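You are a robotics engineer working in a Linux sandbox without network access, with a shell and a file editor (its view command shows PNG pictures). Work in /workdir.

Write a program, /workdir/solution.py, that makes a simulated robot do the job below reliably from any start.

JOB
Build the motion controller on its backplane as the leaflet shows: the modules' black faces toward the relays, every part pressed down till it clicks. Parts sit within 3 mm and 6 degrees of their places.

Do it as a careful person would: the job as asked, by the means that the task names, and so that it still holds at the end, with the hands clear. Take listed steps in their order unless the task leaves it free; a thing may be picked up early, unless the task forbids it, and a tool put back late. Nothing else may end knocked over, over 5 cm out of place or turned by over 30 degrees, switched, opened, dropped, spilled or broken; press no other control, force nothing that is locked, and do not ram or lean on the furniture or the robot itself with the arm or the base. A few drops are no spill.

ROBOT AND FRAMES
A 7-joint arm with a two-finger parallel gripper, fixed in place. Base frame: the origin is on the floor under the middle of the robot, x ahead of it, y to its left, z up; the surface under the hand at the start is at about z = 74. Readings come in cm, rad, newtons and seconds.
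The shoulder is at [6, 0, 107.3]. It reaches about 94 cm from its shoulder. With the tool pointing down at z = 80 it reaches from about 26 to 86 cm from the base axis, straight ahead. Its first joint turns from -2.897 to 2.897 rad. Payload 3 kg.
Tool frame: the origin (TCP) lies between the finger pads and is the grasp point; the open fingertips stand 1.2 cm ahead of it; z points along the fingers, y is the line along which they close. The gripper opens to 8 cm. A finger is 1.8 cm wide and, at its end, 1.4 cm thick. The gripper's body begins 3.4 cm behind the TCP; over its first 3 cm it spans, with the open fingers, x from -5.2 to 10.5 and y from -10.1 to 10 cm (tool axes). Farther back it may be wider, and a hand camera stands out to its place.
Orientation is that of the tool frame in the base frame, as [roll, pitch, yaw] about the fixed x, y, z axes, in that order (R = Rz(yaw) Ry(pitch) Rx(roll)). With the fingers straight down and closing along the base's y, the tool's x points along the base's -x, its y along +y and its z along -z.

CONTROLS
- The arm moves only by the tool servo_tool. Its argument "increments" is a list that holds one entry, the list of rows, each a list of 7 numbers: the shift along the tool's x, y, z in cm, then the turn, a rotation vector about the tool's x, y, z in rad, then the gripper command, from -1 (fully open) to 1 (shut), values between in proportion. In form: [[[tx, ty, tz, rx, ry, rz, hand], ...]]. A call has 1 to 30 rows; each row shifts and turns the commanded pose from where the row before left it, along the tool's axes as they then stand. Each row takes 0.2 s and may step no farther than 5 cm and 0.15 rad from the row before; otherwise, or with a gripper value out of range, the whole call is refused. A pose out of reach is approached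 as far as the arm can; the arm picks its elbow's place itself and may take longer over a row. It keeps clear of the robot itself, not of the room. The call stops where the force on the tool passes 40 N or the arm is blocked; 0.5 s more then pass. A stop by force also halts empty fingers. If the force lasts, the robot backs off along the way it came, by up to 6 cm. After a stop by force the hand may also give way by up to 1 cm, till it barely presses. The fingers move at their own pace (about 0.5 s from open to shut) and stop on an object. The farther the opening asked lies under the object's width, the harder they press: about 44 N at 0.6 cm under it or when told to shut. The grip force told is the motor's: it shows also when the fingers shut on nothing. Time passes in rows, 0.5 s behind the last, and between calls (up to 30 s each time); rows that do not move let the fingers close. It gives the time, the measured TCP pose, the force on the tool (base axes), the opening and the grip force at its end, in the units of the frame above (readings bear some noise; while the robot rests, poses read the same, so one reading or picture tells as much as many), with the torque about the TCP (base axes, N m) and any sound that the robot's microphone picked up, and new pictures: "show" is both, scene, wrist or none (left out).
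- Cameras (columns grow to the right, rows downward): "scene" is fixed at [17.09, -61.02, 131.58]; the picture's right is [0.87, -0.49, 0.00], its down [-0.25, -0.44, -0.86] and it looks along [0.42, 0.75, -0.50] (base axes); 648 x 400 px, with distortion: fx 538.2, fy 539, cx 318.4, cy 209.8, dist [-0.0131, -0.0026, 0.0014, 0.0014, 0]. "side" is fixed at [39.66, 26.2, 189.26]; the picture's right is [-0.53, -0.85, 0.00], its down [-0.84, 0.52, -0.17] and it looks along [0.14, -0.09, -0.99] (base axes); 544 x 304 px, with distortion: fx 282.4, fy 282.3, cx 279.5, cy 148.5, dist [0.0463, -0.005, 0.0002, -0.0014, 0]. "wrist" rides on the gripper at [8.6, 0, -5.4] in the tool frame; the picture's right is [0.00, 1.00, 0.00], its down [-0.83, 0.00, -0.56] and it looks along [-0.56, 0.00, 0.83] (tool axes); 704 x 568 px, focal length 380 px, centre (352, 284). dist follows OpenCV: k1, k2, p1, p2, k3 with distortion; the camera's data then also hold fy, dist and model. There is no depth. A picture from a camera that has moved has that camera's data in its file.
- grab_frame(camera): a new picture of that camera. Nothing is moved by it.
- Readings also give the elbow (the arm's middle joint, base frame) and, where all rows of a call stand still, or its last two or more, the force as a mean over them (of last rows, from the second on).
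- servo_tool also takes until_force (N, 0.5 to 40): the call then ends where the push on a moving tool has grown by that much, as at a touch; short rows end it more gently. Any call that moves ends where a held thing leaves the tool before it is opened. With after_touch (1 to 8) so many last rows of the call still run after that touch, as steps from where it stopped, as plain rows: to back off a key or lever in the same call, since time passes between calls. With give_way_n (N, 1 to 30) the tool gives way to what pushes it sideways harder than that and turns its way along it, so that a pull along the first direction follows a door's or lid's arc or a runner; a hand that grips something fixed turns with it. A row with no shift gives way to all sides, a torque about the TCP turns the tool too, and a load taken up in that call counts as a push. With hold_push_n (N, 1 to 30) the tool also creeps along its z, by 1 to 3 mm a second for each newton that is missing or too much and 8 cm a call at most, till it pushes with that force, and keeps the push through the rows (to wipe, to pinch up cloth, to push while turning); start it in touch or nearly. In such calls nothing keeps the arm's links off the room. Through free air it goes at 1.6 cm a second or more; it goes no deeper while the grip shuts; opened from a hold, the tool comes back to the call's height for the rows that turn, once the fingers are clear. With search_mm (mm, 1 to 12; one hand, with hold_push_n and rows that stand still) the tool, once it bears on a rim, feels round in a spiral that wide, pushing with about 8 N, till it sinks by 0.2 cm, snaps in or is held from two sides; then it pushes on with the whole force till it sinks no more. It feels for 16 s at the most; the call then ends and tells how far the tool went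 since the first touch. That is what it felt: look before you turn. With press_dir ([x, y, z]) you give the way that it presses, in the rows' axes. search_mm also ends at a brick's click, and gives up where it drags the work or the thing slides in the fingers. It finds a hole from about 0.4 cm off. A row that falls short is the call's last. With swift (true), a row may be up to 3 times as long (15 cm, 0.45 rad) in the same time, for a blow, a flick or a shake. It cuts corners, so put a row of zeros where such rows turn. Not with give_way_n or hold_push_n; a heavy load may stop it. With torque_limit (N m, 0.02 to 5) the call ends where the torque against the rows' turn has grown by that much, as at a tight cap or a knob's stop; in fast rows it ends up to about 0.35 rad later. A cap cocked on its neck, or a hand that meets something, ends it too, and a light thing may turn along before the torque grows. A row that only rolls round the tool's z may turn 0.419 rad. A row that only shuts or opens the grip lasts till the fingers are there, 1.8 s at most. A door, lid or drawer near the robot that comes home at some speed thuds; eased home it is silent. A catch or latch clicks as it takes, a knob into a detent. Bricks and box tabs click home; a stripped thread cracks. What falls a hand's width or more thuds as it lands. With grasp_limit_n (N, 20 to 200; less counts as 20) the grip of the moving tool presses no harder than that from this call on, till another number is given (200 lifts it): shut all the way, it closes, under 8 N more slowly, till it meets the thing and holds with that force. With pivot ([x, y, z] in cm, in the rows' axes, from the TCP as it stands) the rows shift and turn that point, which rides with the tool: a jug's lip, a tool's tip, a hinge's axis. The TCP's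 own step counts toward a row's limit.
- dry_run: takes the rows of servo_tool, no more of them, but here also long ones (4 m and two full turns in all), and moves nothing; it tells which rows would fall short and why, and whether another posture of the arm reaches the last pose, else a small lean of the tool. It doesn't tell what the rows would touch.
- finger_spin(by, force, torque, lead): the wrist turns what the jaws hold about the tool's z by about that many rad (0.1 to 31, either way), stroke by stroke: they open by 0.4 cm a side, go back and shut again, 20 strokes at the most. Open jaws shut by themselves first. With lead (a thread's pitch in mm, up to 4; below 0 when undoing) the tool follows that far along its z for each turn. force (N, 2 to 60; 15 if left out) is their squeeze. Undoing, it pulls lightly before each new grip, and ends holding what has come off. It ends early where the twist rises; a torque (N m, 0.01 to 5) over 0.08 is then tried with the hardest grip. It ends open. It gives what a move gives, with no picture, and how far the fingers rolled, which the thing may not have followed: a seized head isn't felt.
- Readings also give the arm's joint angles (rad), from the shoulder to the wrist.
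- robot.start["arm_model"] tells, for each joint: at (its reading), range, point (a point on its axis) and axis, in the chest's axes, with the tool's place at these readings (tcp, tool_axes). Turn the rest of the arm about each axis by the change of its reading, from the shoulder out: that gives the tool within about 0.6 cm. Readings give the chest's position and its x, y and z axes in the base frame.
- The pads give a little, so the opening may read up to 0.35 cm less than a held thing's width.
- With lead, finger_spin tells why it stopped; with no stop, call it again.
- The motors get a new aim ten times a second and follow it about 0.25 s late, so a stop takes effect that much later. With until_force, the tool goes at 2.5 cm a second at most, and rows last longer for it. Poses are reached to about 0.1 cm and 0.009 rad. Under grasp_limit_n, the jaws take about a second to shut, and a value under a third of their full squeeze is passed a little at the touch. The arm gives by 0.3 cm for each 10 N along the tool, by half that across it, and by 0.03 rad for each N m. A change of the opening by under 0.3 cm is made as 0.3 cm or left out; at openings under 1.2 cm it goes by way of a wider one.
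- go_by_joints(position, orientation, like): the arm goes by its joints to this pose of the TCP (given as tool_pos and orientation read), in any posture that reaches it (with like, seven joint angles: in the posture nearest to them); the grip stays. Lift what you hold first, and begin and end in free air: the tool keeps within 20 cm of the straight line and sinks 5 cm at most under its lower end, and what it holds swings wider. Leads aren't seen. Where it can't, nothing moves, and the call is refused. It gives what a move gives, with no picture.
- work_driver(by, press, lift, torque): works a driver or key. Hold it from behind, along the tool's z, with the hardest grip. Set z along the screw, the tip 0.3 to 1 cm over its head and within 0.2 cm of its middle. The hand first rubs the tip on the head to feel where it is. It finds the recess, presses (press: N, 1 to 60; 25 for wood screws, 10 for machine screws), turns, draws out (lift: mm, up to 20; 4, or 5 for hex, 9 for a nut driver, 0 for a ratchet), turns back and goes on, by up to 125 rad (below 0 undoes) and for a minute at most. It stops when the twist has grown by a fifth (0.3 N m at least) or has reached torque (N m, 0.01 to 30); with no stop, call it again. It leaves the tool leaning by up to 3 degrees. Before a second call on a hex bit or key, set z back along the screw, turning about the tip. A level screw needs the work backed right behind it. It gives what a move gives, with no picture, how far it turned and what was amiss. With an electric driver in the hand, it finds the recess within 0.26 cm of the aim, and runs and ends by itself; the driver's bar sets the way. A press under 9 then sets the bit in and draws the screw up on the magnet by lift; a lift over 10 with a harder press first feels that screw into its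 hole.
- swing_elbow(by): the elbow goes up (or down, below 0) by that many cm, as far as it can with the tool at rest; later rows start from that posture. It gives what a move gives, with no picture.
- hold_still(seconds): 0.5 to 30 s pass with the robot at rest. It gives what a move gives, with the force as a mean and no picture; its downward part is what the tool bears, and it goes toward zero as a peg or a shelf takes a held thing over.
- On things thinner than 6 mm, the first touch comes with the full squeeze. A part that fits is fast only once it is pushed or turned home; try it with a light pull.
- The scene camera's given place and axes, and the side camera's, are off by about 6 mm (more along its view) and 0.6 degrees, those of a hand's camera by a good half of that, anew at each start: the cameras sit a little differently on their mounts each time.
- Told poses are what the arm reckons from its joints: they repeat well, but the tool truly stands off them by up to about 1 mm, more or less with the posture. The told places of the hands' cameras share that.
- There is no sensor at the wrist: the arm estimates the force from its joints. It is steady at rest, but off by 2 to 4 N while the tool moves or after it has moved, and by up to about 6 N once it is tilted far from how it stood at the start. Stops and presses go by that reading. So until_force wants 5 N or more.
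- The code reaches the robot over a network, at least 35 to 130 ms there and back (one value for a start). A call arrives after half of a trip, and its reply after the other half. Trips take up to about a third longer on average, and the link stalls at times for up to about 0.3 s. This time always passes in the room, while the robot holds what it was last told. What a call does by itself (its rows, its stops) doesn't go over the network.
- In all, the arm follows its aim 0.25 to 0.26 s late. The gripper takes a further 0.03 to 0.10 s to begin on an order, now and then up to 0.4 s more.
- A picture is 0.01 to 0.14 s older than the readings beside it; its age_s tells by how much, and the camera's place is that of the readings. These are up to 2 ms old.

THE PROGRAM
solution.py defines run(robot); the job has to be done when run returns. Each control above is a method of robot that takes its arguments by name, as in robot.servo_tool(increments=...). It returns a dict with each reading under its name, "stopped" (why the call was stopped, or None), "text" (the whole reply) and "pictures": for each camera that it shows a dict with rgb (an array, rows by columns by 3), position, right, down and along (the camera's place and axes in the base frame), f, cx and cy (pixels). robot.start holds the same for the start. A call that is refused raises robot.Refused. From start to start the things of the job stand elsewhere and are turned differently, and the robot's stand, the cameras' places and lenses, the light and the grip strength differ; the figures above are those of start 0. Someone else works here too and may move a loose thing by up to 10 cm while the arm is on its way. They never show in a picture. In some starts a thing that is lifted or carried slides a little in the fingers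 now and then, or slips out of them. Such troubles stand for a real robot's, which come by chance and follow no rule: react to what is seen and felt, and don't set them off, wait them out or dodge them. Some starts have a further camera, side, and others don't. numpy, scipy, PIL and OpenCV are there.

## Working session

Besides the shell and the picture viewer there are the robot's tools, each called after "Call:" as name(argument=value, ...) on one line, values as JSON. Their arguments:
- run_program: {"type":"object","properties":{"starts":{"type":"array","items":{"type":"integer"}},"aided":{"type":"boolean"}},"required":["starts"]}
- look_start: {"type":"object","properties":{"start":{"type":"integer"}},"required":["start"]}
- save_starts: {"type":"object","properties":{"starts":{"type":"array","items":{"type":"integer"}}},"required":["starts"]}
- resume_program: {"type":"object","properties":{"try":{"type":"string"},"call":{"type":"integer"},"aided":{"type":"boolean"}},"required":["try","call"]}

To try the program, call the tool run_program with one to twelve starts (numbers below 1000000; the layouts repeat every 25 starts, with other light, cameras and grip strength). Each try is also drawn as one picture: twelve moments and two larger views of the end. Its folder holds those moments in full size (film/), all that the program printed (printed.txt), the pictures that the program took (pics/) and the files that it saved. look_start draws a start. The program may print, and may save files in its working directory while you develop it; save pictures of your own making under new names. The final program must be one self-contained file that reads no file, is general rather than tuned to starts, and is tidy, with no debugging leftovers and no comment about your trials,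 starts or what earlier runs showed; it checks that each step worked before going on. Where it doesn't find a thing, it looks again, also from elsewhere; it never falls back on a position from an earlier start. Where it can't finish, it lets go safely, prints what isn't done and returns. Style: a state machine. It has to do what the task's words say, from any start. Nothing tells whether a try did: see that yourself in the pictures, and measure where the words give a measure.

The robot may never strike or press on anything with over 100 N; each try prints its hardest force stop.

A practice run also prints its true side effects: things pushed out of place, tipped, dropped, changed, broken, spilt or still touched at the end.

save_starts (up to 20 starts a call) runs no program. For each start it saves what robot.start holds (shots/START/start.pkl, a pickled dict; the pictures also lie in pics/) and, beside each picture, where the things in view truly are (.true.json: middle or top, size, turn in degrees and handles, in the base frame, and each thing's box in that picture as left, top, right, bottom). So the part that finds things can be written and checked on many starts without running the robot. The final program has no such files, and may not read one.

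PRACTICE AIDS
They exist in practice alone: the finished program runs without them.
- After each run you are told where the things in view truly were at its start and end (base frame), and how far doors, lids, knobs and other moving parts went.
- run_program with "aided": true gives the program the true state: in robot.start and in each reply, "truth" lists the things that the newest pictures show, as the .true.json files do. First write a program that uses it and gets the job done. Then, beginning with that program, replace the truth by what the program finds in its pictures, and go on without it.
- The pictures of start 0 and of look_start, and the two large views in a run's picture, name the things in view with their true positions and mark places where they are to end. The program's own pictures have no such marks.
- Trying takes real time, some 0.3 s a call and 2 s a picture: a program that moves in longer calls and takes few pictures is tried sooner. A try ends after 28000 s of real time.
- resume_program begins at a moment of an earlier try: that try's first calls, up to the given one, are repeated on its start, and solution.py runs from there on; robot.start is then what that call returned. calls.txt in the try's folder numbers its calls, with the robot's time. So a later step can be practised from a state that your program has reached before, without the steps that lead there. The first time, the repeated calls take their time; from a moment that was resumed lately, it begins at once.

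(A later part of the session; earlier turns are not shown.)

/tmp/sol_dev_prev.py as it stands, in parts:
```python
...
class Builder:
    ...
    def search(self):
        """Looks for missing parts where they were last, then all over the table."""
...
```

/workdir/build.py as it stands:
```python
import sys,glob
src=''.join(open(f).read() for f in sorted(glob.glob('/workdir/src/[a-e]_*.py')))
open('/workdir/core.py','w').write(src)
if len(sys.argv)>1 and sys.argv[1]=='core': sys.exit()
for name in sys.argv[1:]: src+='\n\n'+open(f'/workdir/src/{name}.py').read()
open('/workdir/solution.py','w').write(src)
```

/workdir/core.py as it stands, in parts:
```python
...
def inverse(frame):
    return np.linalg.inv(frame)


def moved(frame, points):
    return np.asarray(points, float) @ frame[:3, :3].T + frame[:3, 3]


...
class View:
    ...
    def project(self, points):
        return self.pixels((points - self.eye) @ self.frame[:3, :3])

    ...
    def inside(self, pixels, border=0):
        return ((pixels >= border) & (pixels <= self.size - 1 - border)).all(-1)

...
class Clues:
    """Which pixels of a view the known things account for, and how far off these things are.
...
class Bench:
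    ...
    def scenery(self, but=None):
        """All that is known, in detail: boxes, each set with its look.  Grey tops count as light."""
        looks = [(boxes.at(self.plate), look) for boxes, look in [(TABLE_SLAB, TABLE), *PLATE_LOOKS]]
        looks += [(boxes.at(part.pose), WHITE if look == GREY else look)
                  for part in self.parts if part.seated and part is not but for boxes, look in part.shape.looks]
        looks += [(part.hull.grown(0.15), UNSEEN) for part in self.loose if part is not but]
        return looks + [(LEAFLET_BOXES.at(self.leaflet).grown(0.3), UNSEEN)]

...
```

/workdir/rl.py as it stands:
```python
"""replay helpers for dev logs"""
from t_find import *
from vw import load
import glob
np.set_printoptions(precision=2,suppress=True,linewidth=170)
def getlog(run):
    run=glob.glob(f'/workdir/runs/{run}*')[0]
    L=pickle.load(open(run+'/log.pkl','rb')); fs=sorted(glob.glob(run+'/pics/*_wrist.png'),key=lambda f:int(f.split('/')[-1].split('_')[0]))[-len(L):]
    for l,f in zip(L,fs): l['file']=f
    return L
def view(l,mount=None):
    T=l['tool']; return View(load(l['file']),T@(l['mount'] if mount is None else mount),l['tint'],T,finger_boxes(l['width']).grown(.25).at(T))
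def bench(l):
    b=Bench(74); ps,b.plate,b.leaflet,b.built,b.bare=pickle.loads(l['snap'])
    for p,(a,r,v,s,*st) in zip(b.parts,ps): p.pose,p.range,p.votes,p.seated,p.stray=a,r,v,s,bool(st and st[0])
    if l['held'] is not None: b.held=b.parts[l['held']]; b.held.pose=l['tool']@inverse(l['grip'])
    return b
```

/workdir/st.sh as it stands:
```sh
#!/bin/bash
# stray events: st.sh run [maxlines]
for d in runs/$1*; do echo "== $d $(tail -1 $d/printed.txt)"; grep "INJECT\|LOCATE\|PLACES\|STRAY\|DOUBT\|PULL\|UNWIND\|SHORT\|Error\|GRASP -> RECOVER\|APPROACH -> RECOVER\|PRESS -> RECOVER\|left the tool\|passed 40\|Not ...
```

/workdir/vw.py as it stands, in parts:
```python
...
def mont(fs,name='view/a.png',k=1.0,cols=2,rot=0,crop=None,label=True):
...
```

```bash
cd /workdir && sed -n 290,325p src/c_vision.py; ls runs; cat t_find.py t_lab.py vw.py
```

```text
        enter = np.maximum(np.maximum(a[..., 0], a[..., 1]), a[..., 2])
        met = (np.minimum(np.minimum(b[..., 0], b[..., 1]), b[..., 2]) > enter) & (enter < depth)
        frame, ray = np.nonzero(met)
        look, depth[met] = np.full(len(ray), colour), enter[met]
        if colour in (METAL, BLACK):
            face = a[met].argmax(1)
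            look[np.abs(rot[frame, 2, face]) < 0.7] = TABLE if colour == METAL else SHEEN
            look[(colour == BLACK) & (np.abs(pace[frame, ray, face]) < 1.04)] = GLARE
        looks[met] = look
    return looks, depth


class Window:
    """The pixels of a view round a place, against which poses of a shape are compared."""

    def __init__(self, view, shape, middle, masked):
        self.view, self.shape, self.middle = view, shape, middle
        radius = 0.62 * np.linalg.norm(shape.size) + 0.3
        around = view.project(middle + radius * np.vstack([view.frame[:3, :2].T, -view.frame[:3, :2].T]))
        pixels = patch(*np.linspace(around.min(0), around.max(0), 36).T, 0)[:, :2]
        self.rays, self.labels = view.rays(pixels), view.labels_at(pixels)
        u, v = np.clip(np.rint(pixels), 0, view.size - 1).astype(int).T
        self.labels[masked[v, u]] = UNSEEN
        own = np.isin(self.labels, [*own_labels(shape), *shape.colours, BLACK]) & (self.labels != UNSEEN)
        _, pieces = cv2.connectedComponents(own.reshape(36, 36).astype(np.uint8))
        self.own = own & np.isin(pieces, pieces[14:22, 14:22]).ravel()

    def centred(self, frames):
        """The frames, slid over the table till the shape's outline is centred on its pixels."""
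        met = (surfaces(self.shape, frames, self.view.eye, self.rays)[0] != TABLE) & (self.labels != UNSEEN)
        ground = self.rays * (self.middle[2] - self.view.eye[2]) / np.minimum(self.rays[:, 2:], -0.05)
        frames = frames.copy()
        if self.own.any():
            frames[:, :3, 3] += (ground[self.own].mean(0) - met @ ground / np.maximum(met.sum(1), 1)[:, None]) * [1, 1, 0]
        return frames

003_start0
004_start0
005_start0
006_start0
007_start0
008_start5
008_start7
009_start7
010_start25
010_start26
010_start27
010_start28
010_start29
010_start32
011_start27
012_start27
012_start28
012_start29
012_start31
012_start33
012_start34
012_start35
012_start36
012_start37
012_start38
013_start27
014_start27
015_start30
015_start39
015_start40
015_start41
015_start42
015_start43
from t_lab import *
import time,json
PL=pickle.load(open('plates.pkl','rb'))
STEPS=leaflet_steps(); SH=list(dict.fromkeys(s for s,_ in STEPS))
def truth(s):
    T=json.load(open(f'shots/{s}/pics/000_scene.true.json'))['things']
    for cam in ('side','wrist'):
        for t in json.load(open(f'shots/{s}/pics/000_{cam}.true.json'))['things']:
            if not any(t['centre']==u['centre'] for u in T): T.append(t)
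    return T
def draw(view,items):
    im=view.rgb.copy()
    for b,col in items:
        for a,c in box_lines(b):
            p=view.project(np.array([a,c]))
            if p.min()>-3000: cv2.line(im,*[tuple((q*16).astype(int).tolist()) for q in p],col,1,cv2.LINE_AA,4)
    return im
if __name__=='__main__':
  ims=[]
  for s in range(25):
    S=pickle.load(open(f'shots/{s}/start.pkl','rb')); T=tool_pose(S)
    V={k:View(p,told_camera(p),None,T,finger_boxes(8).grown(.25).at(T) if k=='wrist' else Boxes()) for k,p in S['pictures'].items()}
    P=PL[s].copy(); v=V['wrist']; t=time.time()
    L,m=find_leaflet(list(V.values()),P); rel=inverse(P)@L; t1=time.time()-t
    mask=v.cover(PLATE_BOXES.at(P).grown(.2)+LEAFLET_BOXES.at(L).grown(1))
    P[2,3]=74
    F=find_parts(v,SH,P,mask); TT=truth(s)
    line=[]
    for f in F:
        c=moved(f.pose,f.shape.middle); u=min(TT,key=lambda t:np.linalg.norm(t['centre']-c)); d=np.linalg.norm(u['centre']-c)
        ok=np.allclose(u['size'],f.shape.size,atol=.11) and abs(f.pose[2,0])>.9
        dy=np.degrees(wrap(2*(np.arctan2(f.pose[1,2],f.pose[0,2])-np.radians(u['yaw'])))/2)
        if (not ok or d>1.8 or abs(dy)>12 or f.agreement<.65) and not (f.shape is FUSE and d>3 and abs(f.pose[2,0])>.9): line.append('%s a%.2f s%.2f d%.1f y%.0f up%s r%.0f'%(f.shape.name[:9],f.agreement,f.sight,d,dy,np.abs(f.pose[2,:3]).argmax(),f.range))
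    miss=[t['name'][:9] for t in TT if (v.labels_at(v.project(np.array(t['centre'])+CORNERS*max(t['size'])/2))!=UNSEEN).all() and np.linalg.norm(t['centre']-v.eye)<55 and not any(np.linalg.norm(t['centre']-moved(f.pose,f.shape.middle))<2 for f in F)]
    print(s,len(F),line,'MISS',miss)
    ims.append(draw(v,[(f.shape.boxes.at(f.pose),(255,0,255)) for f in F]+[(LEAFLET_SHEET.at(L),(255,0,0))]))
  pickle.dump(ims,open('/tmp/ims.pkl','wb'))
from core import *
from vw import mont
import pickle,sys
PAL=np.array([(0,90,90),(0,0,0),(130,130,130),(255,255,255),(0,0,255),(255,0,0),(255,255,0),(0,200,0),(255,140,0),(180,0,255),(255,180,200),(200,200,255),(60,60,60)],np.uint8)
C0=Rotation.from_matrix(np.array([[0,1,0],[-.8269,0,-.5624],[-.5624,0,.8269]]).T).as_matrix()
M0=pose(spin([-.0046,-.0022,-.0088])@C0,[8.683,-.126,-5.374])
def mk(l,mount=M0,tint=None):
    T=tool_pose(dict(orientation=l['o'],tool_pos=l['p']))
    return View(l['pic'],T@mount,tint,T,finger_boxes(l.get('w',8)).grown(.25).at(T))
if __name__=='__main__':
    D={l['tag']:l for l in pickle.load(open('runs/006_start0/views.pkl','rb'))}
    S=pickle.load(open('shots/0/start.pkl','rb')); tint=table_tint(S['pictures']['wrist']['rgb']); print(tint)
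    V=[mk(D[k],tint=tint) for k in ['axis lying','axis above','axis hover','axis done','term lying','term above']]
    mont([PAL[v.labels] for v in V],cols=3,k=.65)
from PIL import Image, ImageDraw
import glob, json, numpy as np
def mont(fs,name='view/a.png',k=1.0,cols=2,rot=0,crop=None,label=True):
    ims=[(Image.open(f) if isinstance(f,str) else Image.fromarray(f)).convert('RGB') for f in fs]
    if crop: ims=[im.crop(crop) for im in ims]
    ims=[im.rotate(rot) for im in ims]
    w,h=int(max(i.width for i in ims)*k),int(max(i.height for i in ims)*k)
    M=Image.new('RGB',(w*cols,h*((len(ims)+cols-1)//cols)))
    for i,im in enumerate(ims):
        im=im.resize((int(im.width*k),int(im.height*k)),Image.LANCZOS)
        if label and isinstance(fs[i],str): ImageDraw.Draw(im).text((3,3),fs[i].split('/')[-1],fill='red')
        M.paste(im,((i%cols)*w,(i//cols)*h))
    M.save(name)
def load(f):
    c=json.load(open(f[:-4]+'.json')); c={k:(np.array(v) if isinstance(v,list) else v) for k,v in c.items()}
    c['rgb']=np.array(Image.open(f).convert('RGB')); return c
def proj(c,P):
    d=np.atleast_2d(P)-c['position']; z=d@c['along']
    return np.c_[c['cx']+c['f']*(d@c['right'])/z, c['cy']+c.get('fy',c['f'])*(d@c['down'])/z]
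```

```bash
cd /workdir && grep -h "SEATCHECK DOUBT\|UNWIND\|SHORT" runs/015*/printed.txt | sed 's/  */ /g' | cut -c1-200 | head -40; for d in runs/015*; do echo $d $(tail -1 $d/printed.txt); done
```

```text
runs/015_start30 RESULT built 1 not found: processor module sim 1178 real 634
runs/015_start39 RESULT built 14 the relay did not go in sim 2686 real 1191
runs/015_start40 RESULT built 17 sim 2502 real 1048
runs/015_start41 RESULT built 7 the memory block did not go in sim 2225 real 1044
runs/015_start42 RESULT built 17 sim 2473 real 1042
runs/015_start43 RESULT built 7 not found: memory block sim 2208 real 1000
```

```bash
cd /workdir && python3 build.py core && python3 - <<'E'
from rl import *
L=getlog('015_start43')
print(len(L))
for l in L[-5:]:
    print(l['state'],l['close'],l['call'])
for t in L[-1]['truth']: print(t)
E
./st.sh 015_start41 60 1
```

```text
272
SEARCH_TABLE 1 987
SEARCH_TABLE 1 989
SEARCH_TABLE 1 992
SEARCH_TABLE 1 994
SEARCH_TABLE 1 996
{'name': 'supply module', 'centre': [68.7, 31.8, 78.2], 'size': [3.8, 5.4, 6.7], 'yaw': -90.0, 'tilt': 0, 'foot_top_z': [74.8, 81.5]}
{'name': 'processor module', 'centre': [68.7, 26.7, 78.2], 'size': [4.4, 5.4, 6.7], 'yaw': -90.0, 'tilt': 0, 'foot_top_z': [74.8, 81.5]}
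{'name': 'input module', 'centre': [68.7, 22.3, 78.2], 'size': [2.4, 5.4, 6.7], 'yaw': -90.0, 'tilt': 0, 'foot_top_z': [74.8, 81.5]}
{'name': 'output module', 'centre': [68.7, 18.9, 78.2], 'size': [2.4, 5.4, 6.7], 'yaw': -90.0, 'tilt': 0, 'foot_top_z': [74.8, 81.5]}
{'name': 'safety module', 'centre': [68.7, 15.5, 78.2], 'size': [2.4, 5.4, 6.7], 'yaw': -90.0, 'tilt': 0, 'foot_top_z': [74.8, 81.5]}
{'name': 'axis module', 'centre': [68.7, 11.8, 78.2], 'size': [3.0, 5.4, 6.7], 'yaw': -90.0, 'tilt': 0, 'foot_top_z': [74.8, 81.5]}
{'name': 'terminal block', 'centre': [68.7, 31.8, 82.0], 'size': [1.4, 3.4, 2.7], 'yaw': 90.0, 'tilt': 0, 'foot_top_z': [80.6, 83.3]}
{'name': 'memory block', 'centre': [69.9, 24.2, 82.2], 'size': [1.5, 2.0, 2.8], 'yaw': 90.0, 'tilt': 90, 'foot_top_z': [81.0, 83.4]}
{'name': 'terminal block', 'centre': [49.6, 44.0, 74.7], 'size': [1.4, 3.4, 2.7], 'yaw': -60.0, 'tilt': 90, 'foot_top_z': [74.0, 75.4]}
{'name': 'terminal block', 'centre': [68.4, -0.8, 74.7], 'size': [1.4, 3.4, 2.7], 'yaw': 9.0, 'tilt': 90, 'foot_top_z': [74.0, 75.4]}
{'name': 'terminal block', 'centre': [90.2, -13.7, 74.7], 'size': [1.4, 3.4, 2.7], 'yaw': 82.0, 'tilt': 90, 'foot_top_z': [74.0, 75.4]}
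{'name': 'terminal block', 'centre': [78.8, -13.6, 74.7], 'size': [1.4, 3.4, 2.7], 'yaw': 93.0, 'tilt': 90, 'foot_top_z': [74.0, 75.4]}
{'name': 'plug-in relay', 'centre': [57.2, 42.9, 75.1], 'size': [2.2, 2.8, 4.1], 'yaw': -133.0, 'tilt': 90, 'foot_top_z': [74.0, 76.2]}
{'name': 'plug-in relay', 'centre': [80.6, 37.6, 75.1], 'size': [2.2, 2.8, 4.1], 'yaw': 82.0, 'tilt': 90, 'foot_top_z': [74.0, 76.2]}
{'name': 'plug-in relay', 'centre': [41.5, 40.0, 75.1], 'size': [2.2, 2.8, 4.1], 'yaw': 120.0, 'tilt': 90, 'foot_top_z': [74.0, 76.2]}
{'name': 'fuse carrier', 'centre': [49.7, -7.1, 74.7], 'size': [1.4, 2.6, 3.1], 'yaw': 46.0, 'tilt': 90, 'foot_top_z': [74.0, 75.4]}
== runs/015_start41 RESULT built 7 the memory block did not go in sim 2225 real 1044
 INJECT supply module h 3.1
 PLACES supply module [(6.0, [-5.4, 3.4, 4.7])]
 LOCATE supply module support 1.00 share 0.82 [-5.64 3.44 4.08] sky [-1. 0. -0.01] err 0.10 tilt 90/90
 MOVE supply module STRAY [ 63.94 -12.37 78.11] [-1. -0. -0.] tilt -0 roll 0 skew 0 open 8.0 merit 1.30 -> [67.9 9.29 75.93]
 INJECT processor module h 5.6
 PLACES processor module [(4.0, [3.6, 2.2, 6.5])]
 LOCATE processor module support 0.56 share 0.68 [3.68 3.3 5.47] sky [ 0. 0.06 -1. ] err 0.10 tilt 180/176
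 MOVE processor module STRAY [ 63.8 -21.69 79.5 ] [-0. -0. -1.] tilt -0 roll 0 skew 0 open 6.8 merit 1.23 -> [ 44.52 -44.02 80.73]
 c203 {} [44.42, -44.04, 86.88] F [-0.3, -0.3, -2.0] w 0.0  4: the held thing left the tool
 PULL True
 INJECT input module h 4.1
 PLACES input module [(5.8, [6.0, 1.0, 3.5]), (5.2, [4.8, -3.8, 3.5]), (0.6, [-4.8, 7.0, 0.5])]
 LOCATE input module support 0.87 share 0.81 [ 5.24 -1.16 3.34] sky [1. 0. 0.05] err 0.10 tilt 88/87
 MOVE input module STRAY [ 59.35 -23.25 77.37] [1. 0. 0.] tilt -0 roll -0 skew 0 open 6.4 merit 1.20 -> [ 39.37 -38.88 75.23]
 INJECT output module h 2.5
 PLACES output module [(6.0, [1.2, -3.8, 3.5])]
 LOCATE output module support 1.15 share 0.48 [ 2.1 -2.93 4.03] sky [ 0.72 0.68 -0.1 ] err 0.27 tilt 92/96
 PLACES output module [(9.8, [1.8, -0.8, 4.7])]
 LOCATE output module support 0.98 share 0.86 [ 2.06 -2.99 3.7 ] sky [ 0.66 0.75 -0.02] err 0.07 tilt 92/91
 MOVE output module STRAY [ 57.52 -20.07 77.73] [0. 1. 0.] tilt 30 roll 1 skew 0 open 8.0 merit 1.14 -> [ 37.94 -30.18 75.23]
 c404 {} [45.88, -27.09, 79.83] F [0.0, -0.5, -1.3] w 0.0  29: the held thing left the tool
 INJECT safety module h 4.7
 PLACES safety module [(6.0, [11.4, 6.4, 4.1])]
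 LOCATE safety module support 1.12 share 0.81 [11.16 6.12 3.36] sky [-1. 0.01 -0. ] err 0.07 tilt 90/90
 MOVE safety module STRAY [ 66.62 -29.17 77.39] [-1. -0. -0.] tilt 0 roll 1 skew 0 open 6.4 merit 1.22 -> [ 52.19 -43.12 75.23]
 INJECT axis module h 6.1
 INJECT memory block h 2.0
 PLACES memory block [(4.2, [-3.6, 10.0, 0.5]), (0.7, [-1.8, 5.8, 4.7]), (0.5, [-1.8, 0.4, 5.3])]
 LOCATE memory block support 0.31 share 0.45 [-3.56 9.6 0.67] sky [0.1 0.27 0.96] err 0.67 tilt 92/17
 PULL False
[7] t=1688 c=750 PRESS -> RECOVER (0.0s)
 PULL False
[7] t=1750 c=769 PRESS -> RECOVER (0.0s)
 PULL False
[7] t=1812 c=789 PRESS -> RECOVER (0.0s)
 c802 {} [68.49, 1.49, 89.06] F [0.8, -0.9, -0.9] w 0.0 thud  8: the held thing left the tool
 PULL False
[7] t=1899 c=823 PRESS -> RECOVER (0.0s)
 PULL False
[7] t=1965 c=842 PRESS -> RECOVER (0.0s)
 PULL False
[7] t=2027 c=861 PRESS -> RECOVER (0.0s)
 PULL False
[7] t=2089 c=880 PRESS -> RECOVER (0.0s)
 PULL False
[7] t=2151 c=899 PRESS -> RECOVER (0.0s)
 PULL False
[7] t=2214 c=920 PRESS -> RECOVER (0.0s)
Not done, since the memory block did not go in. Still to be put in: memory block, white term, red terminal block, yellow terminal block, green terminal block, relay, rela
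```

```bash
cd /workdir && grep -n "INJECT memory" runs/015_start41/printed.txt; awk '/INJECT memory/{f=1} f' runs/015_start41/printed.txt | sed 's/  */ /g' | cut -c1-170 | head -90
```

```text
504:  INJECT memory block h 2.0
 INJECT memory block h 2.0
[7] t=1489 c=668 RECOVER -> CHOOSE (0.0s)
[7] t=1489 c=668 CHOOSE -> SEARCH_NEAR (0.0s)
 pic 130 SEARCH_NEAR
 pic 131 SEARCH_NEAR
[7] t=1497 c=672 SEARCH_NEAR -> SEARCH_PLATE (1.6s)
 pic 132 SEARCH_PLATE
 pic 133 SEARCH_PLATE
 pic 134 SEARCH_PLATE
 pic 135 SEARCH_PLATE
 PLACES memory block [(4.2, [-3.6, 10.0, 0.5]), (0.7, [-1.8, 5.8, 4.7]), (0.5, [-1.8, 0.4, 5.3])]
 pic 136 SEARCH_PLATE
 pic 137 SEARCH_PLATE
 pic 138 SEARCH_PLATE
 LOCATE memory block support 0.31 share 0.45 [-3.56 9.6 0.67] sky [0.1 0.27 0.96] err 0.67 tilt 92/17
[7] t=1539 c=687 SEARCH_PLATE -> SEARCH_TABLE (6.8s)
 pic 139 SEARCH_TABLE
 pic 140 SEARCH_TABLE
 pic 141 SEARCH_TABLE
 pic 142 SEARCH_TABLE
 pic 143 SEARCH_TABLE
 pic 144 SEARCH_TABLE
 pic 145 SEARCH_TABLE
 pic 146 SEARCH_TABLE
 pic 147 SEARCH_TABLE
 pic 148 SEARCH_TABLE
 pic 149 SEARCH_TABLE
[7] t=1584 c=709 SEARCH_TABLE -> CHOOSE (4.9s)
[7] t=1584 c=709 CHOOSE -> APPROACH (0.6s)
 MOVE memory block shift [ 69.63 -14.78 74.99] [0. 1. 0.] tilt 30 roll 0 skew 24 open 3.4 merit 0.03 -> [53.6 2.93 74.99]
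 pic 150 APPROACH
[7] t=1589 c=711 APPROACH -> GRASP (0.5s)
 c713 {'until_force': 9} [70.41, -14.7, 75.69] F [0.7, 0.0, 0.6] w 3.42 
[7] t=1595 c=716 GRASP -> SET_DOWN (0.0s)
 c718 {'until_force': 5} [54.97, 4.58, 75.59] F [0.5, -1.6, 1.8] w 1.44 
[7] t=1604 c=719 SET_DOWN -> CHOOSE (0.0s)
[7] t=1604 c=719 CHOOSE -> APPROACH (0.3s)
 MOVE memory block turn [54.49 3.98 74.99] [0. 1. 0.] tilt 51 roll -0 skew 0 open 3.8 merit 0.73 -> [58.48 7.99 74.03]
 pic 151 APPROACH
[7] t=1607 c=722 APPROACH -> GRASP (0.3s)
 c724 {'until_force': 9} [54.79, 4.81, 75.69] F [-0.1, -1.3, 2.3] w 3.84 
[7] t=1613 c=727 GRASP -> SET_DOWN (0.0s)
 c730 {'until_force': 5} [59.18, 8.35, 76.85] F [-0.2, -1.4, 3.0] w 1.41 stopped in row 9: the force on the tool changed by as much as was asked; the commanded pose now l
 c731 {'until_force': 8} [59.19, 8.36, 76.85] F [-0.4, -1.3, 2.7] w 1.41 stopped in row 3: the force on the tool changed by as much as was asked; the commanded pose now l
[7] t=1625 c=732 SET_DOWN -> CHOOSE (0.0s)
[7] t=1625 c=732 CHOOSE -> APPROACH (0.3s)
 MOVE memory block SEAT [58.48 7.99 75.41] [0. 0. 1.] tilt 0 roll 0 skew 0 open 4.3 merit 1.44 -> [ 63.7 -13.31 80.63]
 pic 152 APPROACH
[7] t=1635 c=736 APPROACH -> GRASP (0.3s)
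 c738 {'until_force': 9} [58.78, 8.14, 76.96] F [0.1, 0.2, 1.5] w 4.32 
[7] t=1642 c=741 GRASP -> ALIGN (0.0s)
 c743 {'until_force': 7} [63.75, -13.3, 85.05] F [-0.1, 0.0, -0.3] w 1.92 
[7] t=1649 c=745 ALIGN -> PRESS (0.0s)
 c746 {'until_force': 7} [63.72, -13.35, 84.41] F [0.1, 1.0, 1.4] w 1.92 stopped in row 6: the force on the tool changed by as much as was asked; the commanded pose now l
 c747 {'hold_push_n': 30, 'search_mm': 3} [63.45, -13.38, 84.4] F [0.9, -5.3, 9.7] w 1.89 [-0.3, -0.03, -0.01] 
 c748 {'hold_push_n': 30, 'search_mm': 5} [63.95, -13.62, 84.45] F [1.0, 4.2, 9.2] w 1.89 [0.51, -0.25, 0.0] 
 c750 {'until_force': 7} [63.89, -13.73, 85.2] F [-0.5, -0.3, -1.3] w 1.89 
 PULL False
[7] t=1688 c=750 PRESS -> RECOVER (0.0s)
[7] t=1689 c=751 RECOVER -> SET_DOWN (0.1s)
 c753 {'until_force': 5} [68.52, 1.94, 76.92] F [-0.7, -0.7, 1.0] w 1.89 stopped in row 11: the force on the tool changed by as much as was asked; the commanded pose now 
[7] t=1696 c=754 SET_DOWN -> CHOOSE (0.0s)
[7] t=1696 c=754 CHOOSE -> APPROACH (0.3s)
 MOVE memory block SEAT [68.49 1.99 75.41] [0. 0. 1.] tilt 0 roll 0 skew 0 open 4.3 merit 1.44 -> [ 63.7 -13.31 80.63]
 pic 153 APPROACH
[7] t=1699 c=757 APPROACH -> GRASP (0.5s)
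 c759 {'until_force': 9} [68.53, 1.9, 77.0] F [0.0, 1.0, 1.1] w 4.29 
[7] t=1705 c=762 GRASP -> ALIGN (0.0s)
 c764 {'until_force': 7} [63.69, -13.29, 85.04] F [0.3, -1.6, 0.1] w 1.92 
[7] t=1710 c=764 ALIGN -> PRESS (0.0s)
 c765 {'until_force': 7} [63.73, -13.34, 84.36] F [-0.2, -0.3, 1.5] w 1.92 stopped in row 6: the force on the tool changed by as much as was asked; the commanded pose now
 c766 {'hold_push_n': 30, 'search_mm': 3} [63.42, -13.37, 84.37] F [-1.2, -3.0, 6.9] w 1.89 [-0.32, -0.03, 0.0] 
 c767 {'hold_push_n': 30, 'search_mm': 5} [63.16, -13.85, 84.37] F [3.2, -2.0, 6.5] w 1.89 [-0.28, -0.5, -0.01] 
 c769 {'until_force': 7} [63.06, -13.83, 85.12] F [0.9, -1.2, -2.2] w 1.89 
 PULL False
[7] t=1750 c=769 PRESS -> RECOVER (0.0s)
[7] t=1751 c=770 RECOVER -> SET_DOWN (0.1s)
 c772 {'until_force': 5} [68.49, 1.93, 76.87] F [0.5, -2.3, 2.3] w 1.89 stopped in row 11: the force on the tool changed by as much as was asked; the commanded pose now l
[7] t=1758 c=773 SET_DOWN -> CHOOSE (0.0s)
[7] t=1758 c=773 CHOOSE -> APPROACH (0.2s)
 MOVE memory block SEAT [68.49 1.99 75.41] [0. 0. 1.] tilt 0 roll 0 skew 0 open 4.3 merit 1.44 -> [ 63.7 -13.31 80.63]
 pic 154 APPROACH
[7] t=1761 c=776 APPROACH -> GRASP (0.5s)
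 c778 {'until_force': 9} [68.51, 1.9, 76.93] F [0.7, -1.2, 1.4] w 4.29 
[7] t=1767 c=781 GRASP -> ALIGN (0.0s)
 c783 {'until_force': 7} [63.74, -13.3, 85.06] F [0.0, 0.1, -0.2] w 1.89 
[7] t=1773 c=784 ALIGN -> PRESS (0.0s)
 c785 {'until_force': 7} [63.76, -13.27, 84.44] F [-2.3, -1.6, 4.7] w 1.89 stopped in row 6: the force on the tool changed by as much as was asked; the commanded pose now
 c786 {'hold_push_n': 30, 'search_mm': 3} [63.48, -13.43, 84.44] F [0.9, -4.2, 7.6] w 1.89 [-0.29, -0.13, -0.01] 
 c787 {'hold_push_n': 30, 'search_mm': 5} [63.22, -13.98, 84.44] F [2.9, -0.7, 7.1] w 1.89 [-0.25, -0.53, 0.0] 
```

```bash
cd /workdir && cat > /tmp/a.py <<'E'
from rl import *
L=getlog('015_start41')
ims=[]
for i in [130,131,136,137,138,149,150,151,152,153,154,155]:
    l=L[i]; v=view(l)
    t=[t for t in l['truth'] if 'memory' in t['name']]
    print(i,t)
    if not t: continue
    c=v.project(np.array(t[0]['centre'])).astype(int); c=np.clip(c,60,v.size-60)
    ims.append(v.rgb[c[1]-60:c[1]+60,c[0]-60:c[0]+60])
mont(ims,k=2.2,cols=4)
E
PYTHONPATH=. python3 /tmp/a.py
```

```text
Traceback (most recent call last):
  File "/tmp/a.py", line 1, in <module>
    from rl import *
  File "/workdir/rl.py", line 2, in <module>
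    from t_find import *
  File "/workdir/t_find.py", line 1, in <module>
    from t_lab import *
  File "/workdir/t_lab.py", line 1, in <module>
    from core import *
  File "/workdir/core.py", line 16, in <module>
    import cv2
ModuleNotFoundError: No module named 'cv2'
```

View /workdir/view/a.png

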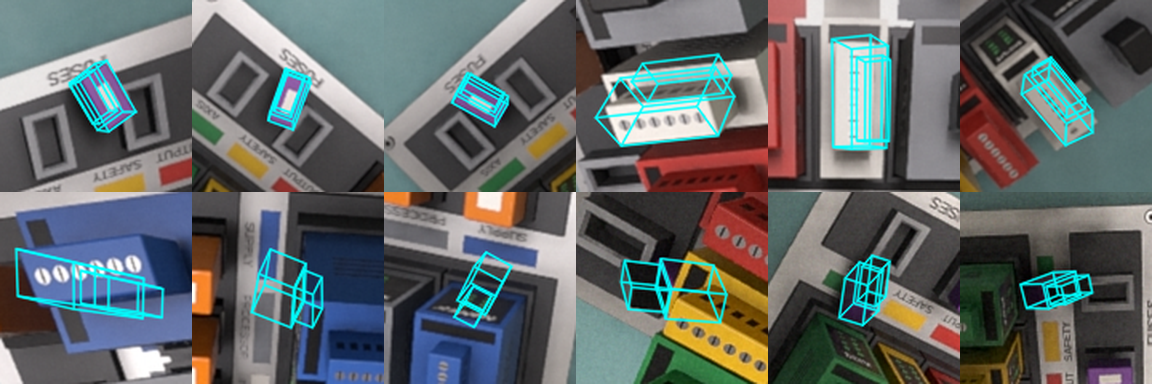

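```bash
cd /workdir && cat > py <<'E'
#!/bin/bash
cd /workdir; PYTHONPATH=/workdir:$PYTHONPATH python3 "$@"
E
chmod +x py; ./py /tmp/a.py
```

```text
130 [{'name': 'memory block', 'centre': [69.7, -14.8, 75.1], 'size': [1.5, 2.0, 2.8], 'yaw': 110.0, 'tilt': 92, 'foot_top_z': [74.0, 76.1]}]
131 [{'name': 'memory block', 'centre': [69.7, -14.8, 75.1], 'size': [1.5, 2.0, 2.8], 'yaw': 110.0, 'tilt': 92, 'foot_top_z': [74.0, 76.1]}]
136 [{'name': 'memory block', 'centre': [69.7, -14.8, 75.1], 'size': [1.5, 2.0, 2.8], 'yaw': 110.0, 'tilt': 92, 'foot_top_z': [74.0, 76.1]}]
137 [{'name': 'memory block', 'centre': [69.7, -14.8, 75.1], 'size': [1.5, 2.0, 2.8], 'yaw': 110.0, 'tilt': 92, 'foot_top_z': [74.0, 76.1]}]
138 [{'name': 'memory block', 'centre': [69.7, -14.8, 75.1], 'size': [1.5, 2.0, 2.8], 'yaw': 110.0, 'tilt': 92, 'foot_top_z': [74.0, 76.1]}]
149 [{'name': 'memory block', 'centre': [69.7, -14.8, 75.1], 'size': [1.5, 2.0, 2.8], 'yaw': 110.0, 'tilt': 92, 'foot_top_z': [74.0, 76.1]}]
150 [{'name': 'memory block', 'centre': [69.7, -14.8, 75.1], 'size': [1.5, 2.0, 2.8], 'yaw': 110.0, 'tilt': 92, 'foot_top_z': [74.0, 76.1]}]
151 [{'name': 'memory block', 'centre': [54.1, 4.1, 75.0], 'size': [1.5, 2.0, 2.8], 'yaw': 140.0, 'tilt': 90, 'foot_top_z': [74.0, 76.0]}]
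152 [{'name': 'memory block', 'centre': [58.8, 8.2, 75.4], 'size': [1.5, 2.0, 2.8], 'yaw': -60.0, 'tilt': 0, 'foot_top_z': [74.0, 76.8]}]
153 [{'name': 'memory block', 'centre': [68.5, 1.9, 75.4], 'size': [1.5, 2.0, 2.8], 'yaw': -80.0, 'tilt': 0, 'foot_top_z': [74.0, 76.8]}]
154 [{'name': 'memory block', 'centre': [68.5, 1.9, 75.4], 'size': [1.5, 2.0, 2.8], 'yaw': -80.0, 'tilt': 0, 'foot_top_z': [74.0, 76.8]}]
155 [{'name': 'memory block', 'centre': [68.5, 1.8, 75.4], 'size': [1.5, 2.0, 2.8], 'yaw': -80.0, 'tilt': 0, 'foot_top_z': [74.0, 76.8]}]
```

View /workdir/view/a.png

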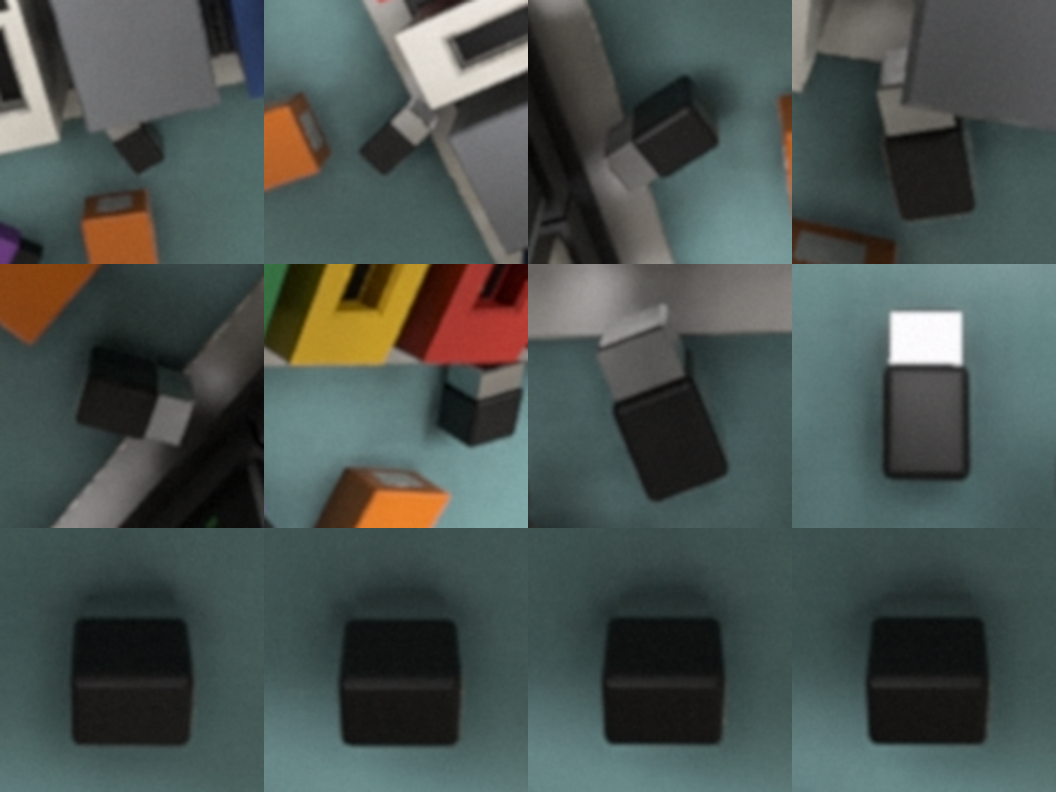

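```bash
cd /workdir && awk '/INJECT processor/{f=1} /INJECT input/{f=0} f' runs/015_start41/printed.txt | sed 's/  */ /g' | cut -c1-150 | grep -v "until_force': 9" | head -70; cat > /tmp/a.py <<'E'
from rl import *
L=getlog('015_start41')
for i in range(36,62):
    t=[t for t in L[i]['truth'] if 'processor' in t['name']]
    print(i,L[i]['state'],[(u['centre'],u['yaw'],u['tilt']) for u in t])
E
./py /tmp/a.py
```

```text
 INJECT processor module h 5.6
[1] t=370 c=161 RECOVER -> CHOOSE (0.0s)
[1] t=370 c=161 CHOOSE -> SEARCH_NEAR (0.0s)
 pic 33 SEARCH_NEAR
 pic 34 SEARCH_NEAR
[1] t=378 c=165 SEARCH_NEAR -> SEARCH_PLATE (2.1s)
 pic 35 SEARCH_PLATE
 pic 36 SEARCH_PLATE
 pic 37 SEARCH_PLATE
 pic 38 SEARCH_PLATE
 PLACES processor module [(4.0, [3.6, 2.2, 6.5])]
 pic 39 SEARCH_PLATE
 pic 40 SEARCH_PLATE
 pic 41 SEARCH_PLATE
 LOCATE processor module support 0.56 share 0.68 [3.68 3.3 5.47] sky [ 0. 0.06 -1. ] err 0.10 tilt 180/176
[1] t=422 c=180 SEARCH_PLATE -> CHOOSE (8.1s)
[1] t=422 c=180 CHOOSE -> APPROACH (0.7s)
 MOVE processor module STRAY [ 63.8 -21.69 79.5 ] [-0. -0. -1.] tilt -0 roll 0 skew 0 open 6.8 merit 1.23 -> [ 44.52 -44.02 80.73]
[1] t=428 c=181 APPROACH -> GRASP (0.0s)
[1] t=434 c=186 GRASP -> SET_DOWN (0.0s)
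 c188 {'until_force': 5} [44.63, -44.04, 78.89] F [0.0, 0.4, 1.8] w 4.38 stopped in row 10: the force on the tool changed by as much as was asked; the
[1] t=441 c=189 SET_DOWN -> CHOOSE (0.0s)
[1] t=441 c=189 CHOOSE -> APPROACH (0.5s)
 MOVE processor module turn [ 44.52 -44.02 77.38] [-0. -0. -1.] tilt 53 roll 0 skew 0 open 7.8 merit 1.11 -> [ 37.95 -48.18 76.23]
 pic 42 APPROACH
[1] t=449 c=193 APPROACH -> CHOOSE (0.4s)
[1] t=449 c=193 CHOOSE -> APPROACH (0.4s)
 MOVE processor module SEAT [ 44.39 -44.09 77.38] [0. 0. 1.] tilt 0 roll 0 skew 0 open 7.8 merit 1.81 -> [ 63.7 -13.31 74.83]
 pic 43 APPROACH
[1] t=458 c=197 APPROACH -> GRASP (0.8s)
[1] t=465 c=202 GRASP -> ALIGN (0.0s)
 c203 {} [44.42, -44.04, 86.88] F [-0.3, -0.3, -2.0] w 0.0 stopped in row 4: the held thing left the tool; the commanded pose is now the measured one
 FLY failed carry [ 44.42 -44.04 86.88] [ 63.7 -13.31 80.78] [-0.73 0.4 -0.12 2.1 0.08 0.65 -3. ] w 0.0
[1] t=466 c=203 ALIGN -> RECOVER (0.0s)
[1] t=469 c=205 RECOVER -> CHOOSE (0.0s)
[1] t=469 c=205 CHOOSE -> SEARCH_NEAR (0.0s)
 pic 44 SEARCH_NEAR
[1] t=474 c=207 SEARCH_NEAR -> CHOOSE (0.8s)
[1] t=474 c=207 CHOOSE -> APPROACH (0.4s)
 MOVE processor module SEAT [ 44.89 -44.2 77.38] [0. 0. 1.] tilt 0 roll 0 skew 0 open 7.8 merit 1.81 -> [ 63.7 -13.31 74.83]
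 pic 45 APPROACH
[1] t=481 c=209 APPROACH -> GRASP (0.9s)
[1] t=489 c=214 GRASP -> ALIGN (0.0s)
 c217 {'until_force': 7} [63.65, -13.29, 82.74] F [-1.9, -1.7, -2.8] w 5.37 
[1] t=502 c=218 ALIGN -> PRESS (0.0s)
 c219 {'until_force': 7} [63.66, -13.33, 80.77] F [0.9, 0.4, -1.5] w 5.37 
 c220 {'hold_push_n': 30, 'search_mm': 3} [63.73, -13.31, 80.76] F [3.0, 0.6, 3.5] w 5.37 [0.03, 0.01, -0.02] 
 c221 {'hold_push_n': 30} [63.73, -13.32, 80.76] F [-7.3, 3.2, 28.2] w 5.37 
 c222 {'hold_push_n': 30, 'search_mm': 5} [63.79, -13.32, 80.8] F [-1.9, 0.2, 2.7] w 5.37 [0.07, 0.0, 0.04] stopped in row 5: it sank and bears again,
 c223 {'hold_push_n': 30} [63.75, -13.32, 80.76] F [-15.9, 2.9, 29.1] w 5.37 
 c225 {'until_force': 7} [63.79, -13.33, 80.79] F [-4.4, -0.2, 3.3] w 5.37 
 c226 {'hold_push_n': 25} [63.76, -13.33, 80.77] F [-13.8, 1.8, 23.4] w 5.37 
 PULL True
[1] t=538 c=227 PRESS -> VERIFY (0.0s)
 pic 46 VERIFY
 SEATCHECK ok processor module 1 colour 1.00 edges 0.85 off 0.19 marks -0.04 0.04
[2] t=539 c=229 VERIFY -> CHOOSE (0.7s)
[2] t=539 c=229 CHOOSE -> APPROACH (0.6s)
 MOVE input module turn [46.66 19.58 75.23] [1. 0. 0.] tilt 49 roll 0 skew 0 open 6.4 merit 1.09 -> [50.47 23.98 74.03]
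 pic 47 APPROACH
[2] t=545 c=231 APPROACH -> GRASP (0.1s)
[2] t=552 c=236 GRASP -> SET_DOWN (0.0s)
 c239 {'until_force': 5} [51.04, 24.02, 77.87] F [0.3, -0.7, 2.0] w 5.37 stopped in row 10: the force on the tool changed by as much as was asked; the
[2] t=565 c=240 SET_DOWN -> CHOOSE (0.0s)
[2] t=565 c=240 CHOOSE -> APPROACH (0.4s)
 MOVE input module SEAT [50.47 23.98 77.38] [0. 0. 1.] tilt 0 roll 0 skew 0 open 7.8 merit 1.83 -> [ 63.7 -17.71 74.83]
 pic 48 APPROACH
[2] t=574 c=244 APPROACH -> GRASP (0.5s)
[2] t=581 c=249 GRASP -> ALIGN (0.0s)
36 SEARCH_PLATE [([63.7, -21.7, 79.5], 117.0, 180)]
37 SEARCH_PLATE [([63.7, -21.7, 79.5], 117.0, 180)]
38 SEARCH_PLATE [([63.7, -21.7, 79.5], 117.0, 180)]
39 SEARCH_PLATE [([63.7, -21.7, 79.5], 117.0, 180)]
40 SEARCH_PLATE [([63.7, -21.7, 79.5], 117.0, 180)]
41 SEARCH_PLATE [([63.7, -21.7, 79.5], 117.0, 180)]
42 APPROACH []
43 APPROACH []
44 SEARCH_NEAR [([44.9, -44.2, 77.3], 119.0, 180)]
45 APPROACH [([44.9, -44.2, 77.3], 119.0, 180)]
46 VERIFY [([63.7, -13.3, 78.1], -90.0, 180)]
47 APPROACH [([63.7, -13.3, 78.1], -90.0, 180)]
48 APPROACH [([63.7, -13.3, 78.1], -90.0, 180)]
49 SEARCH_NEAR [([63.7, -13.3, 78.1], -90.0, 180)]
50 SEARCH_NEAR [([63.7, -13.3, 78.1], -90.0, 180)]
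51 SEARCH_PLATE [([63.7, -13.3, 78.1], -90.0, 180)]
52 SEARCH_PLATE [([63.7, -13.3, 78.1], -90.0, 180)]
53 SEARCH_PLATE [([63.7, -13.3, 78.1], -90.0, 180)]
54 SEARCH_PLATE [([63.7, -13.3, 78.1], -90.0, 180)]
55 SEARCH_PLATE [([63.7, -13.3, 78.1], -90.0, 180)]
56 SEARCH_PLATE [([63.7, -13.3, 78.1], -90.0, 180)]
57 SEARCH_PLATE [([63.7, -13.3, 78.1], -90.0, 180)]
58 APPROACH [([63.7, -13.3, 78.1], -90.0, 180)]
59 APPROACH [([63.7, -13.3, 78.1], -90.0, 180)]
60 VERIFY [([63.7, -13.3, 78.1], -90.0, 180)]
61 INSPECT [([63.7, -13.3, 78.1], -90.0, 180)]
```

```bash
cd /workdir
cat > mkcases.py <<'E'
"""turns each LOCATE of a dev run into a pickled case"""
from rl import *
import re,os,sys
os.makedirs('cases',exist_ok=True)
def pack(c):
    v=c.view
    return dict(file=v.file,tool=v.tool,width=v.width,frame=v.frame,tint=v.tint,depth=c.depth.astype(np.float16),ex=np.packbits(c.explained),un=np.packbits(c.unchanged))
def mkview(l):
    v=view(l); v.file,v.width=l['file'],l['width']; return v
for run in sys.argv[1:]:
  for d in sorted(glob.glob(f'runs/{run}*')):
    name=d.split('/')[-1]; L=getlog(name); last=-1; places=[]; n=0; search=[]; insp=[]; refs=[]; cache={}; lastplace=None
    for line in open(d+'/printed.txt'):
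        m=re.match(r'\s+pic (\d+) (\w+)',line)
        if m:
            last=int(m[1]); l=L[last]
            if m[2]=='INSPECT': insp=insp+[last] if insp and insp[-1]==last-1 else [last]
            elif m[2].startswith('SEARCH') and not l['close']: search.append(last)
        if '-> SEARCH_NEAR' in line: search=[]
        if 'INSPECT -> CHOOSE' in line:
            b=bench(L[last+1]) if last+1<len(L) else None
            refs=[] if b is None or bench(L[last]).missing else [(i,last) for i in insp]
        if 'PLACES' in line:
            places=[p for v,p in eval(line[line.index('['):])]
        if 'LOCATE' in line:
            l=L[last]; b=bench(l); sh=[s for s,_ in b.steps if s.name in line][0]
            if l['state'].startswith('SEARCH'):
                part=[p for p in b.missing if p.shape is sh][0]; place=moved(b.plate,places.pop(0)); idx=search[:]
            else:
                got=moved(b.plate,[float(x) for x in line[line.index('[')+1:line.index(']')].split()])
                part=min([p for p in b.loose if p.shape is sh],key=lambda p:np.linalg.norm(p.middle-got)); place=part.middle; idx=[]
            idx+=[i for i in range(last-2,last+1) if L[i]['close']]
            tr=[t for i in idx for t in L[i]['truth'] or [] if np.allclose(t['size'],sh.size,atol=.11) and np.linalg.norm(t['centre']-place)<max(sh.size)*.6+1]
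            tr=min(tr,key=lambda t:np.linalg.norm(t['centre']-place),default=None)
            key=tuple(refs)
            if key not in cache: cache={key:[Clues(mkview(L[i]),bench(L[j]).scenery()) for i,j in refs]}
            V=[mkview(L[i]) for i in idx]; V=[v for v in V if v.inside(v.project(place))]
            V=sorted(V,key=lambda v:np.linalg.norm(v.eye-place))[:8]
            sc=b.scenery(part)
            case=dict(name=f'{name}_{n:02d}',shape=sh.name,place=place,truth=tr,plate=b.plate,snap=l['snap'],part=b.parts.index(part),clues=[pack(Clues(v,sc,cache[key])) for v in V],prior=part.pose,state=l['state'])
            pickle.dump(case,open(f'cases/{case["name"]}.pkl','wb')); n+=1
            print(case['name'],sh.name,len(V),tr and (moved(inverse(b.plate),tr['centre']),tr['tilt']),flush=True)
E
(./py mkcases.py 015_start30 015_start39 015_start40 > /tmp/c1.txt 2>&1 &) ; ./py mkcases.py 015_start41 015_start42 015_start43 > /tmp/c2.txt 2>&1; sleep 20; cat /tmp/c1.txt /tmp/c2.txt | cut -c1-110; du -sh cases; df -h . | tail -1
```

```text
015_start30_00 processor module 4 (array([-19.75, -28.29,   2.21]), 90)
015_start30_01 supply module 8 (array([-10.46,  -2.89,   4.31]), 75)
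015_start30_02 processor module 8 (array([-4.66,  2.92,  4.51]), 6)
015_start30_03 processor module 8 (array([-4.66,  2.82,  4.71]), 8)
015_start30_04 processor module 8 (array([-4.66,  2.82,  4.71]), 8)
015_start30_05 processor module 8 (array([-4.66,  2.82,  4.71]), 8)
015_start30_06 processor module 8 (array([-4.66,  2.82,  4.71]), 8)
015_start30_07 processor module 8 (array([-4.66,  2.82,  4.71]), 8)
015_start30_08 processor module 8 (array([-4.66,  2.62,  4.71]), 14)
015_start30_09 processor module 8 (array([-4.66,  2.62,  4.71]), 14)
015_start30_10 processor module 8 (array([-4.66,  2.62,  4.71]), 14)
015_start30_11 processor module 8 (array([-4.66,  2.62,  4.71]), 14)
015_start30_12 processor module 8 (array([-4.66,  2.62,  4.71]), 14)
015_start30_13 processor module 8 (array([-4.66,  2.62,  4.71]), 14)
015_start39_00 processor module 8 (array([-2.63,  3.6 ,  5.59]), 0)
015_start39_01 processor module 8 (array([-2.63,  3.6 ,  5.59]), 0)
015_start39_02 relay 8 (array([-10.42, -15.91,   1.09]), 90)
015_start39_03 processor module 8 (array([-2.63,  3.6 ,  5.59]), 0)
015_start39_04 processor module 8 (array([-2.63,  3.6 ,  5.59]), 0)
015_start39_05 processor module 8 (array([-2.63,  3.6 ,  5.59]), 0)
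015_start39_06 relay 8 (array([-10.13,  -5.21,   3.69]), 0)
015_start39_07 relay 8 (array([ 6.77, -1.6 ,  2.09]), 90)
015_start39_08 relay 8 (array([ 6.87, -1.6 ,  2.09]), 90)
015_start39_09 relay 3 (array([ 6.87, -1.6 ,  2.09]), 90)
015_start39_10 relay 8 (array([ 6.97, -1.5 ,  2.09]), 90)
015_start39_11 relay 8 (array([ 6.97, -1.5 ,  2.09]), 90)
015_start39_12 relay 8 (array([ 6.97, -1.5 ,  2.09]), 90)
015_start39_13 relay 3 (array([ 6.97, -1.5 ,  2.09]), 90)
015_start39_14 relay 8 (array([ 6.97, -1.5 ,  2.09]), 90)
015_start39_15 relay 8 (array([ 6.87, -1.5 ,  2.09]), 90)
015_start39_16 relay 8 (array([ 6.67, -1.5 ,  2.09]), 90)
015_start39_17 relay 3 (array([ 6.67, -1.5 ,  2.09]), 90)
015_start39_18 relay 8 (array([ 6.67, -1.5 ,  2.09]), 90)
015_start39_19 relay 3 (array([ 6.67, -1.5 ,  2.09]), 90)
015_start40_00 output module 8 (array([3.81, 5.09, 5.46]), 0)
015_start40_01 memory block 8 (array([-4.18,  2.47,  8.76]), 0)
015_start40_02 memory block 8 (array([-3.98,  2.07,  8.76]), 0)
015_start40_03 white terminal block 8 (array([-1.78,  3.27,  8.06]), 90)
015_start40_04 relay 3 (array([ 12.58, -19.59,   0.96]), 90)
015_start40_05 relay 3 (array([ -6.94, -11.54,   1.26]), 90)
015_start41_00 supply module 8 (array([-5.71,  3.5 ,  4.07]), 90)
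015_start41_01 processor module 8 (array([3.69, 3.2 , 5.47]), 180)
015_start41_02 input module 8 (array([ 5.19, -1.2 ,  3.27]), 88)
015_start41_03 output module 8 (array([ 2.09, -3.  ,  3.77]), 92)
015_start41_04 output module 8 (array([ 2.09, -3.  ,  3.77]), 92)
015_start41_05 safety module 8 (array([11.09,  6.09,  3.37]), 90)
015_start41_06 memory block 8 (array([-3.21,  9.2 ,  1.07]), 92)
015_start42_00 output module 8 (array([3.53, 2.5 , 5.65]), 0)
015_start42_01 memory block 8 (array([0.03, 1.5 , 8.35]), 90)
015_start42_02 white terminal block 8 (array([-7.07, -8.5 ,  2.05]), 95)
015_start42_03 red terminal block 8 (array([4.63, 2.9 , 8.25]), 90)
015_start42_04 relay 8 (array([-5.47, -1.9 ,  2.65]), 56)
015_start42_05 relay 3 (array([-24.87,   3.  ,   1.15]), 90)
015_start42_06 relay 3 (array([-24.07,   2.6 ,   1.15]), 90)
015_start42_07 relay 3 (array([-24.07,   2.6 ,   1.15]), 90)
015_start43_00 supply module 8 (array([-8.66,  2.86,  5.44]), 6)
015_start43_01 processor module 8 (array([-4.86,  3.85,  5.34]), 14)
015_start43_02 processor module 8 (array([-4.86,  3.85,  5.34]), 14)
015_start43_03 relay 8 (array([-12.56, -18.04,   1.04]), 90)
015_start43_04 processor module 8 (array([-4.96,  3.35,  5.34]), 15)
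015_start43_05 input module 8 None
015_start43_06 input module 8 None
015_start43_07 memory block 8 (array([-2.16,  4.35,  8.14]), 90)
015_start43_08 memory block 8 (array([-2.16,  4.35,  8.14]), 90)
015_start43_09 memory block 5 None
015_start43_10 memory block 8 (array([-2.16,  4.35,  8.14]), 90)
015_start43_11 memory block 8 (array([-2.16,  4.35,  8.14]), 90)
015_start43_12 memory block 8 None
015_start43_13 memory block 7 (array([-2.16,  4.35,  8.14]), 90)
015_start43_14 memory block 8 (array([-2.16,  4.35,  8.14]), 90)
015_start43_15 memory block 5 None
015_start43_16 memory block 7 (array([-2.16,  4.35,  8.14]), 90)
015_start43_17 memory block 8 (array([-2.16,  4.35,  8.14]), 90)
015_start43_18 memory block 4 None
015_start43_19 memory block 7 (array([-2.16,  4.35,  8.14]), 90)
015_start43_20 memory block 8 (array([-2.16,  4.35,  8.14]), 90)
015_start43_21 memory block 7 None
476M	cases
/dev/vda        252G  4.0G   78G   5% /
```

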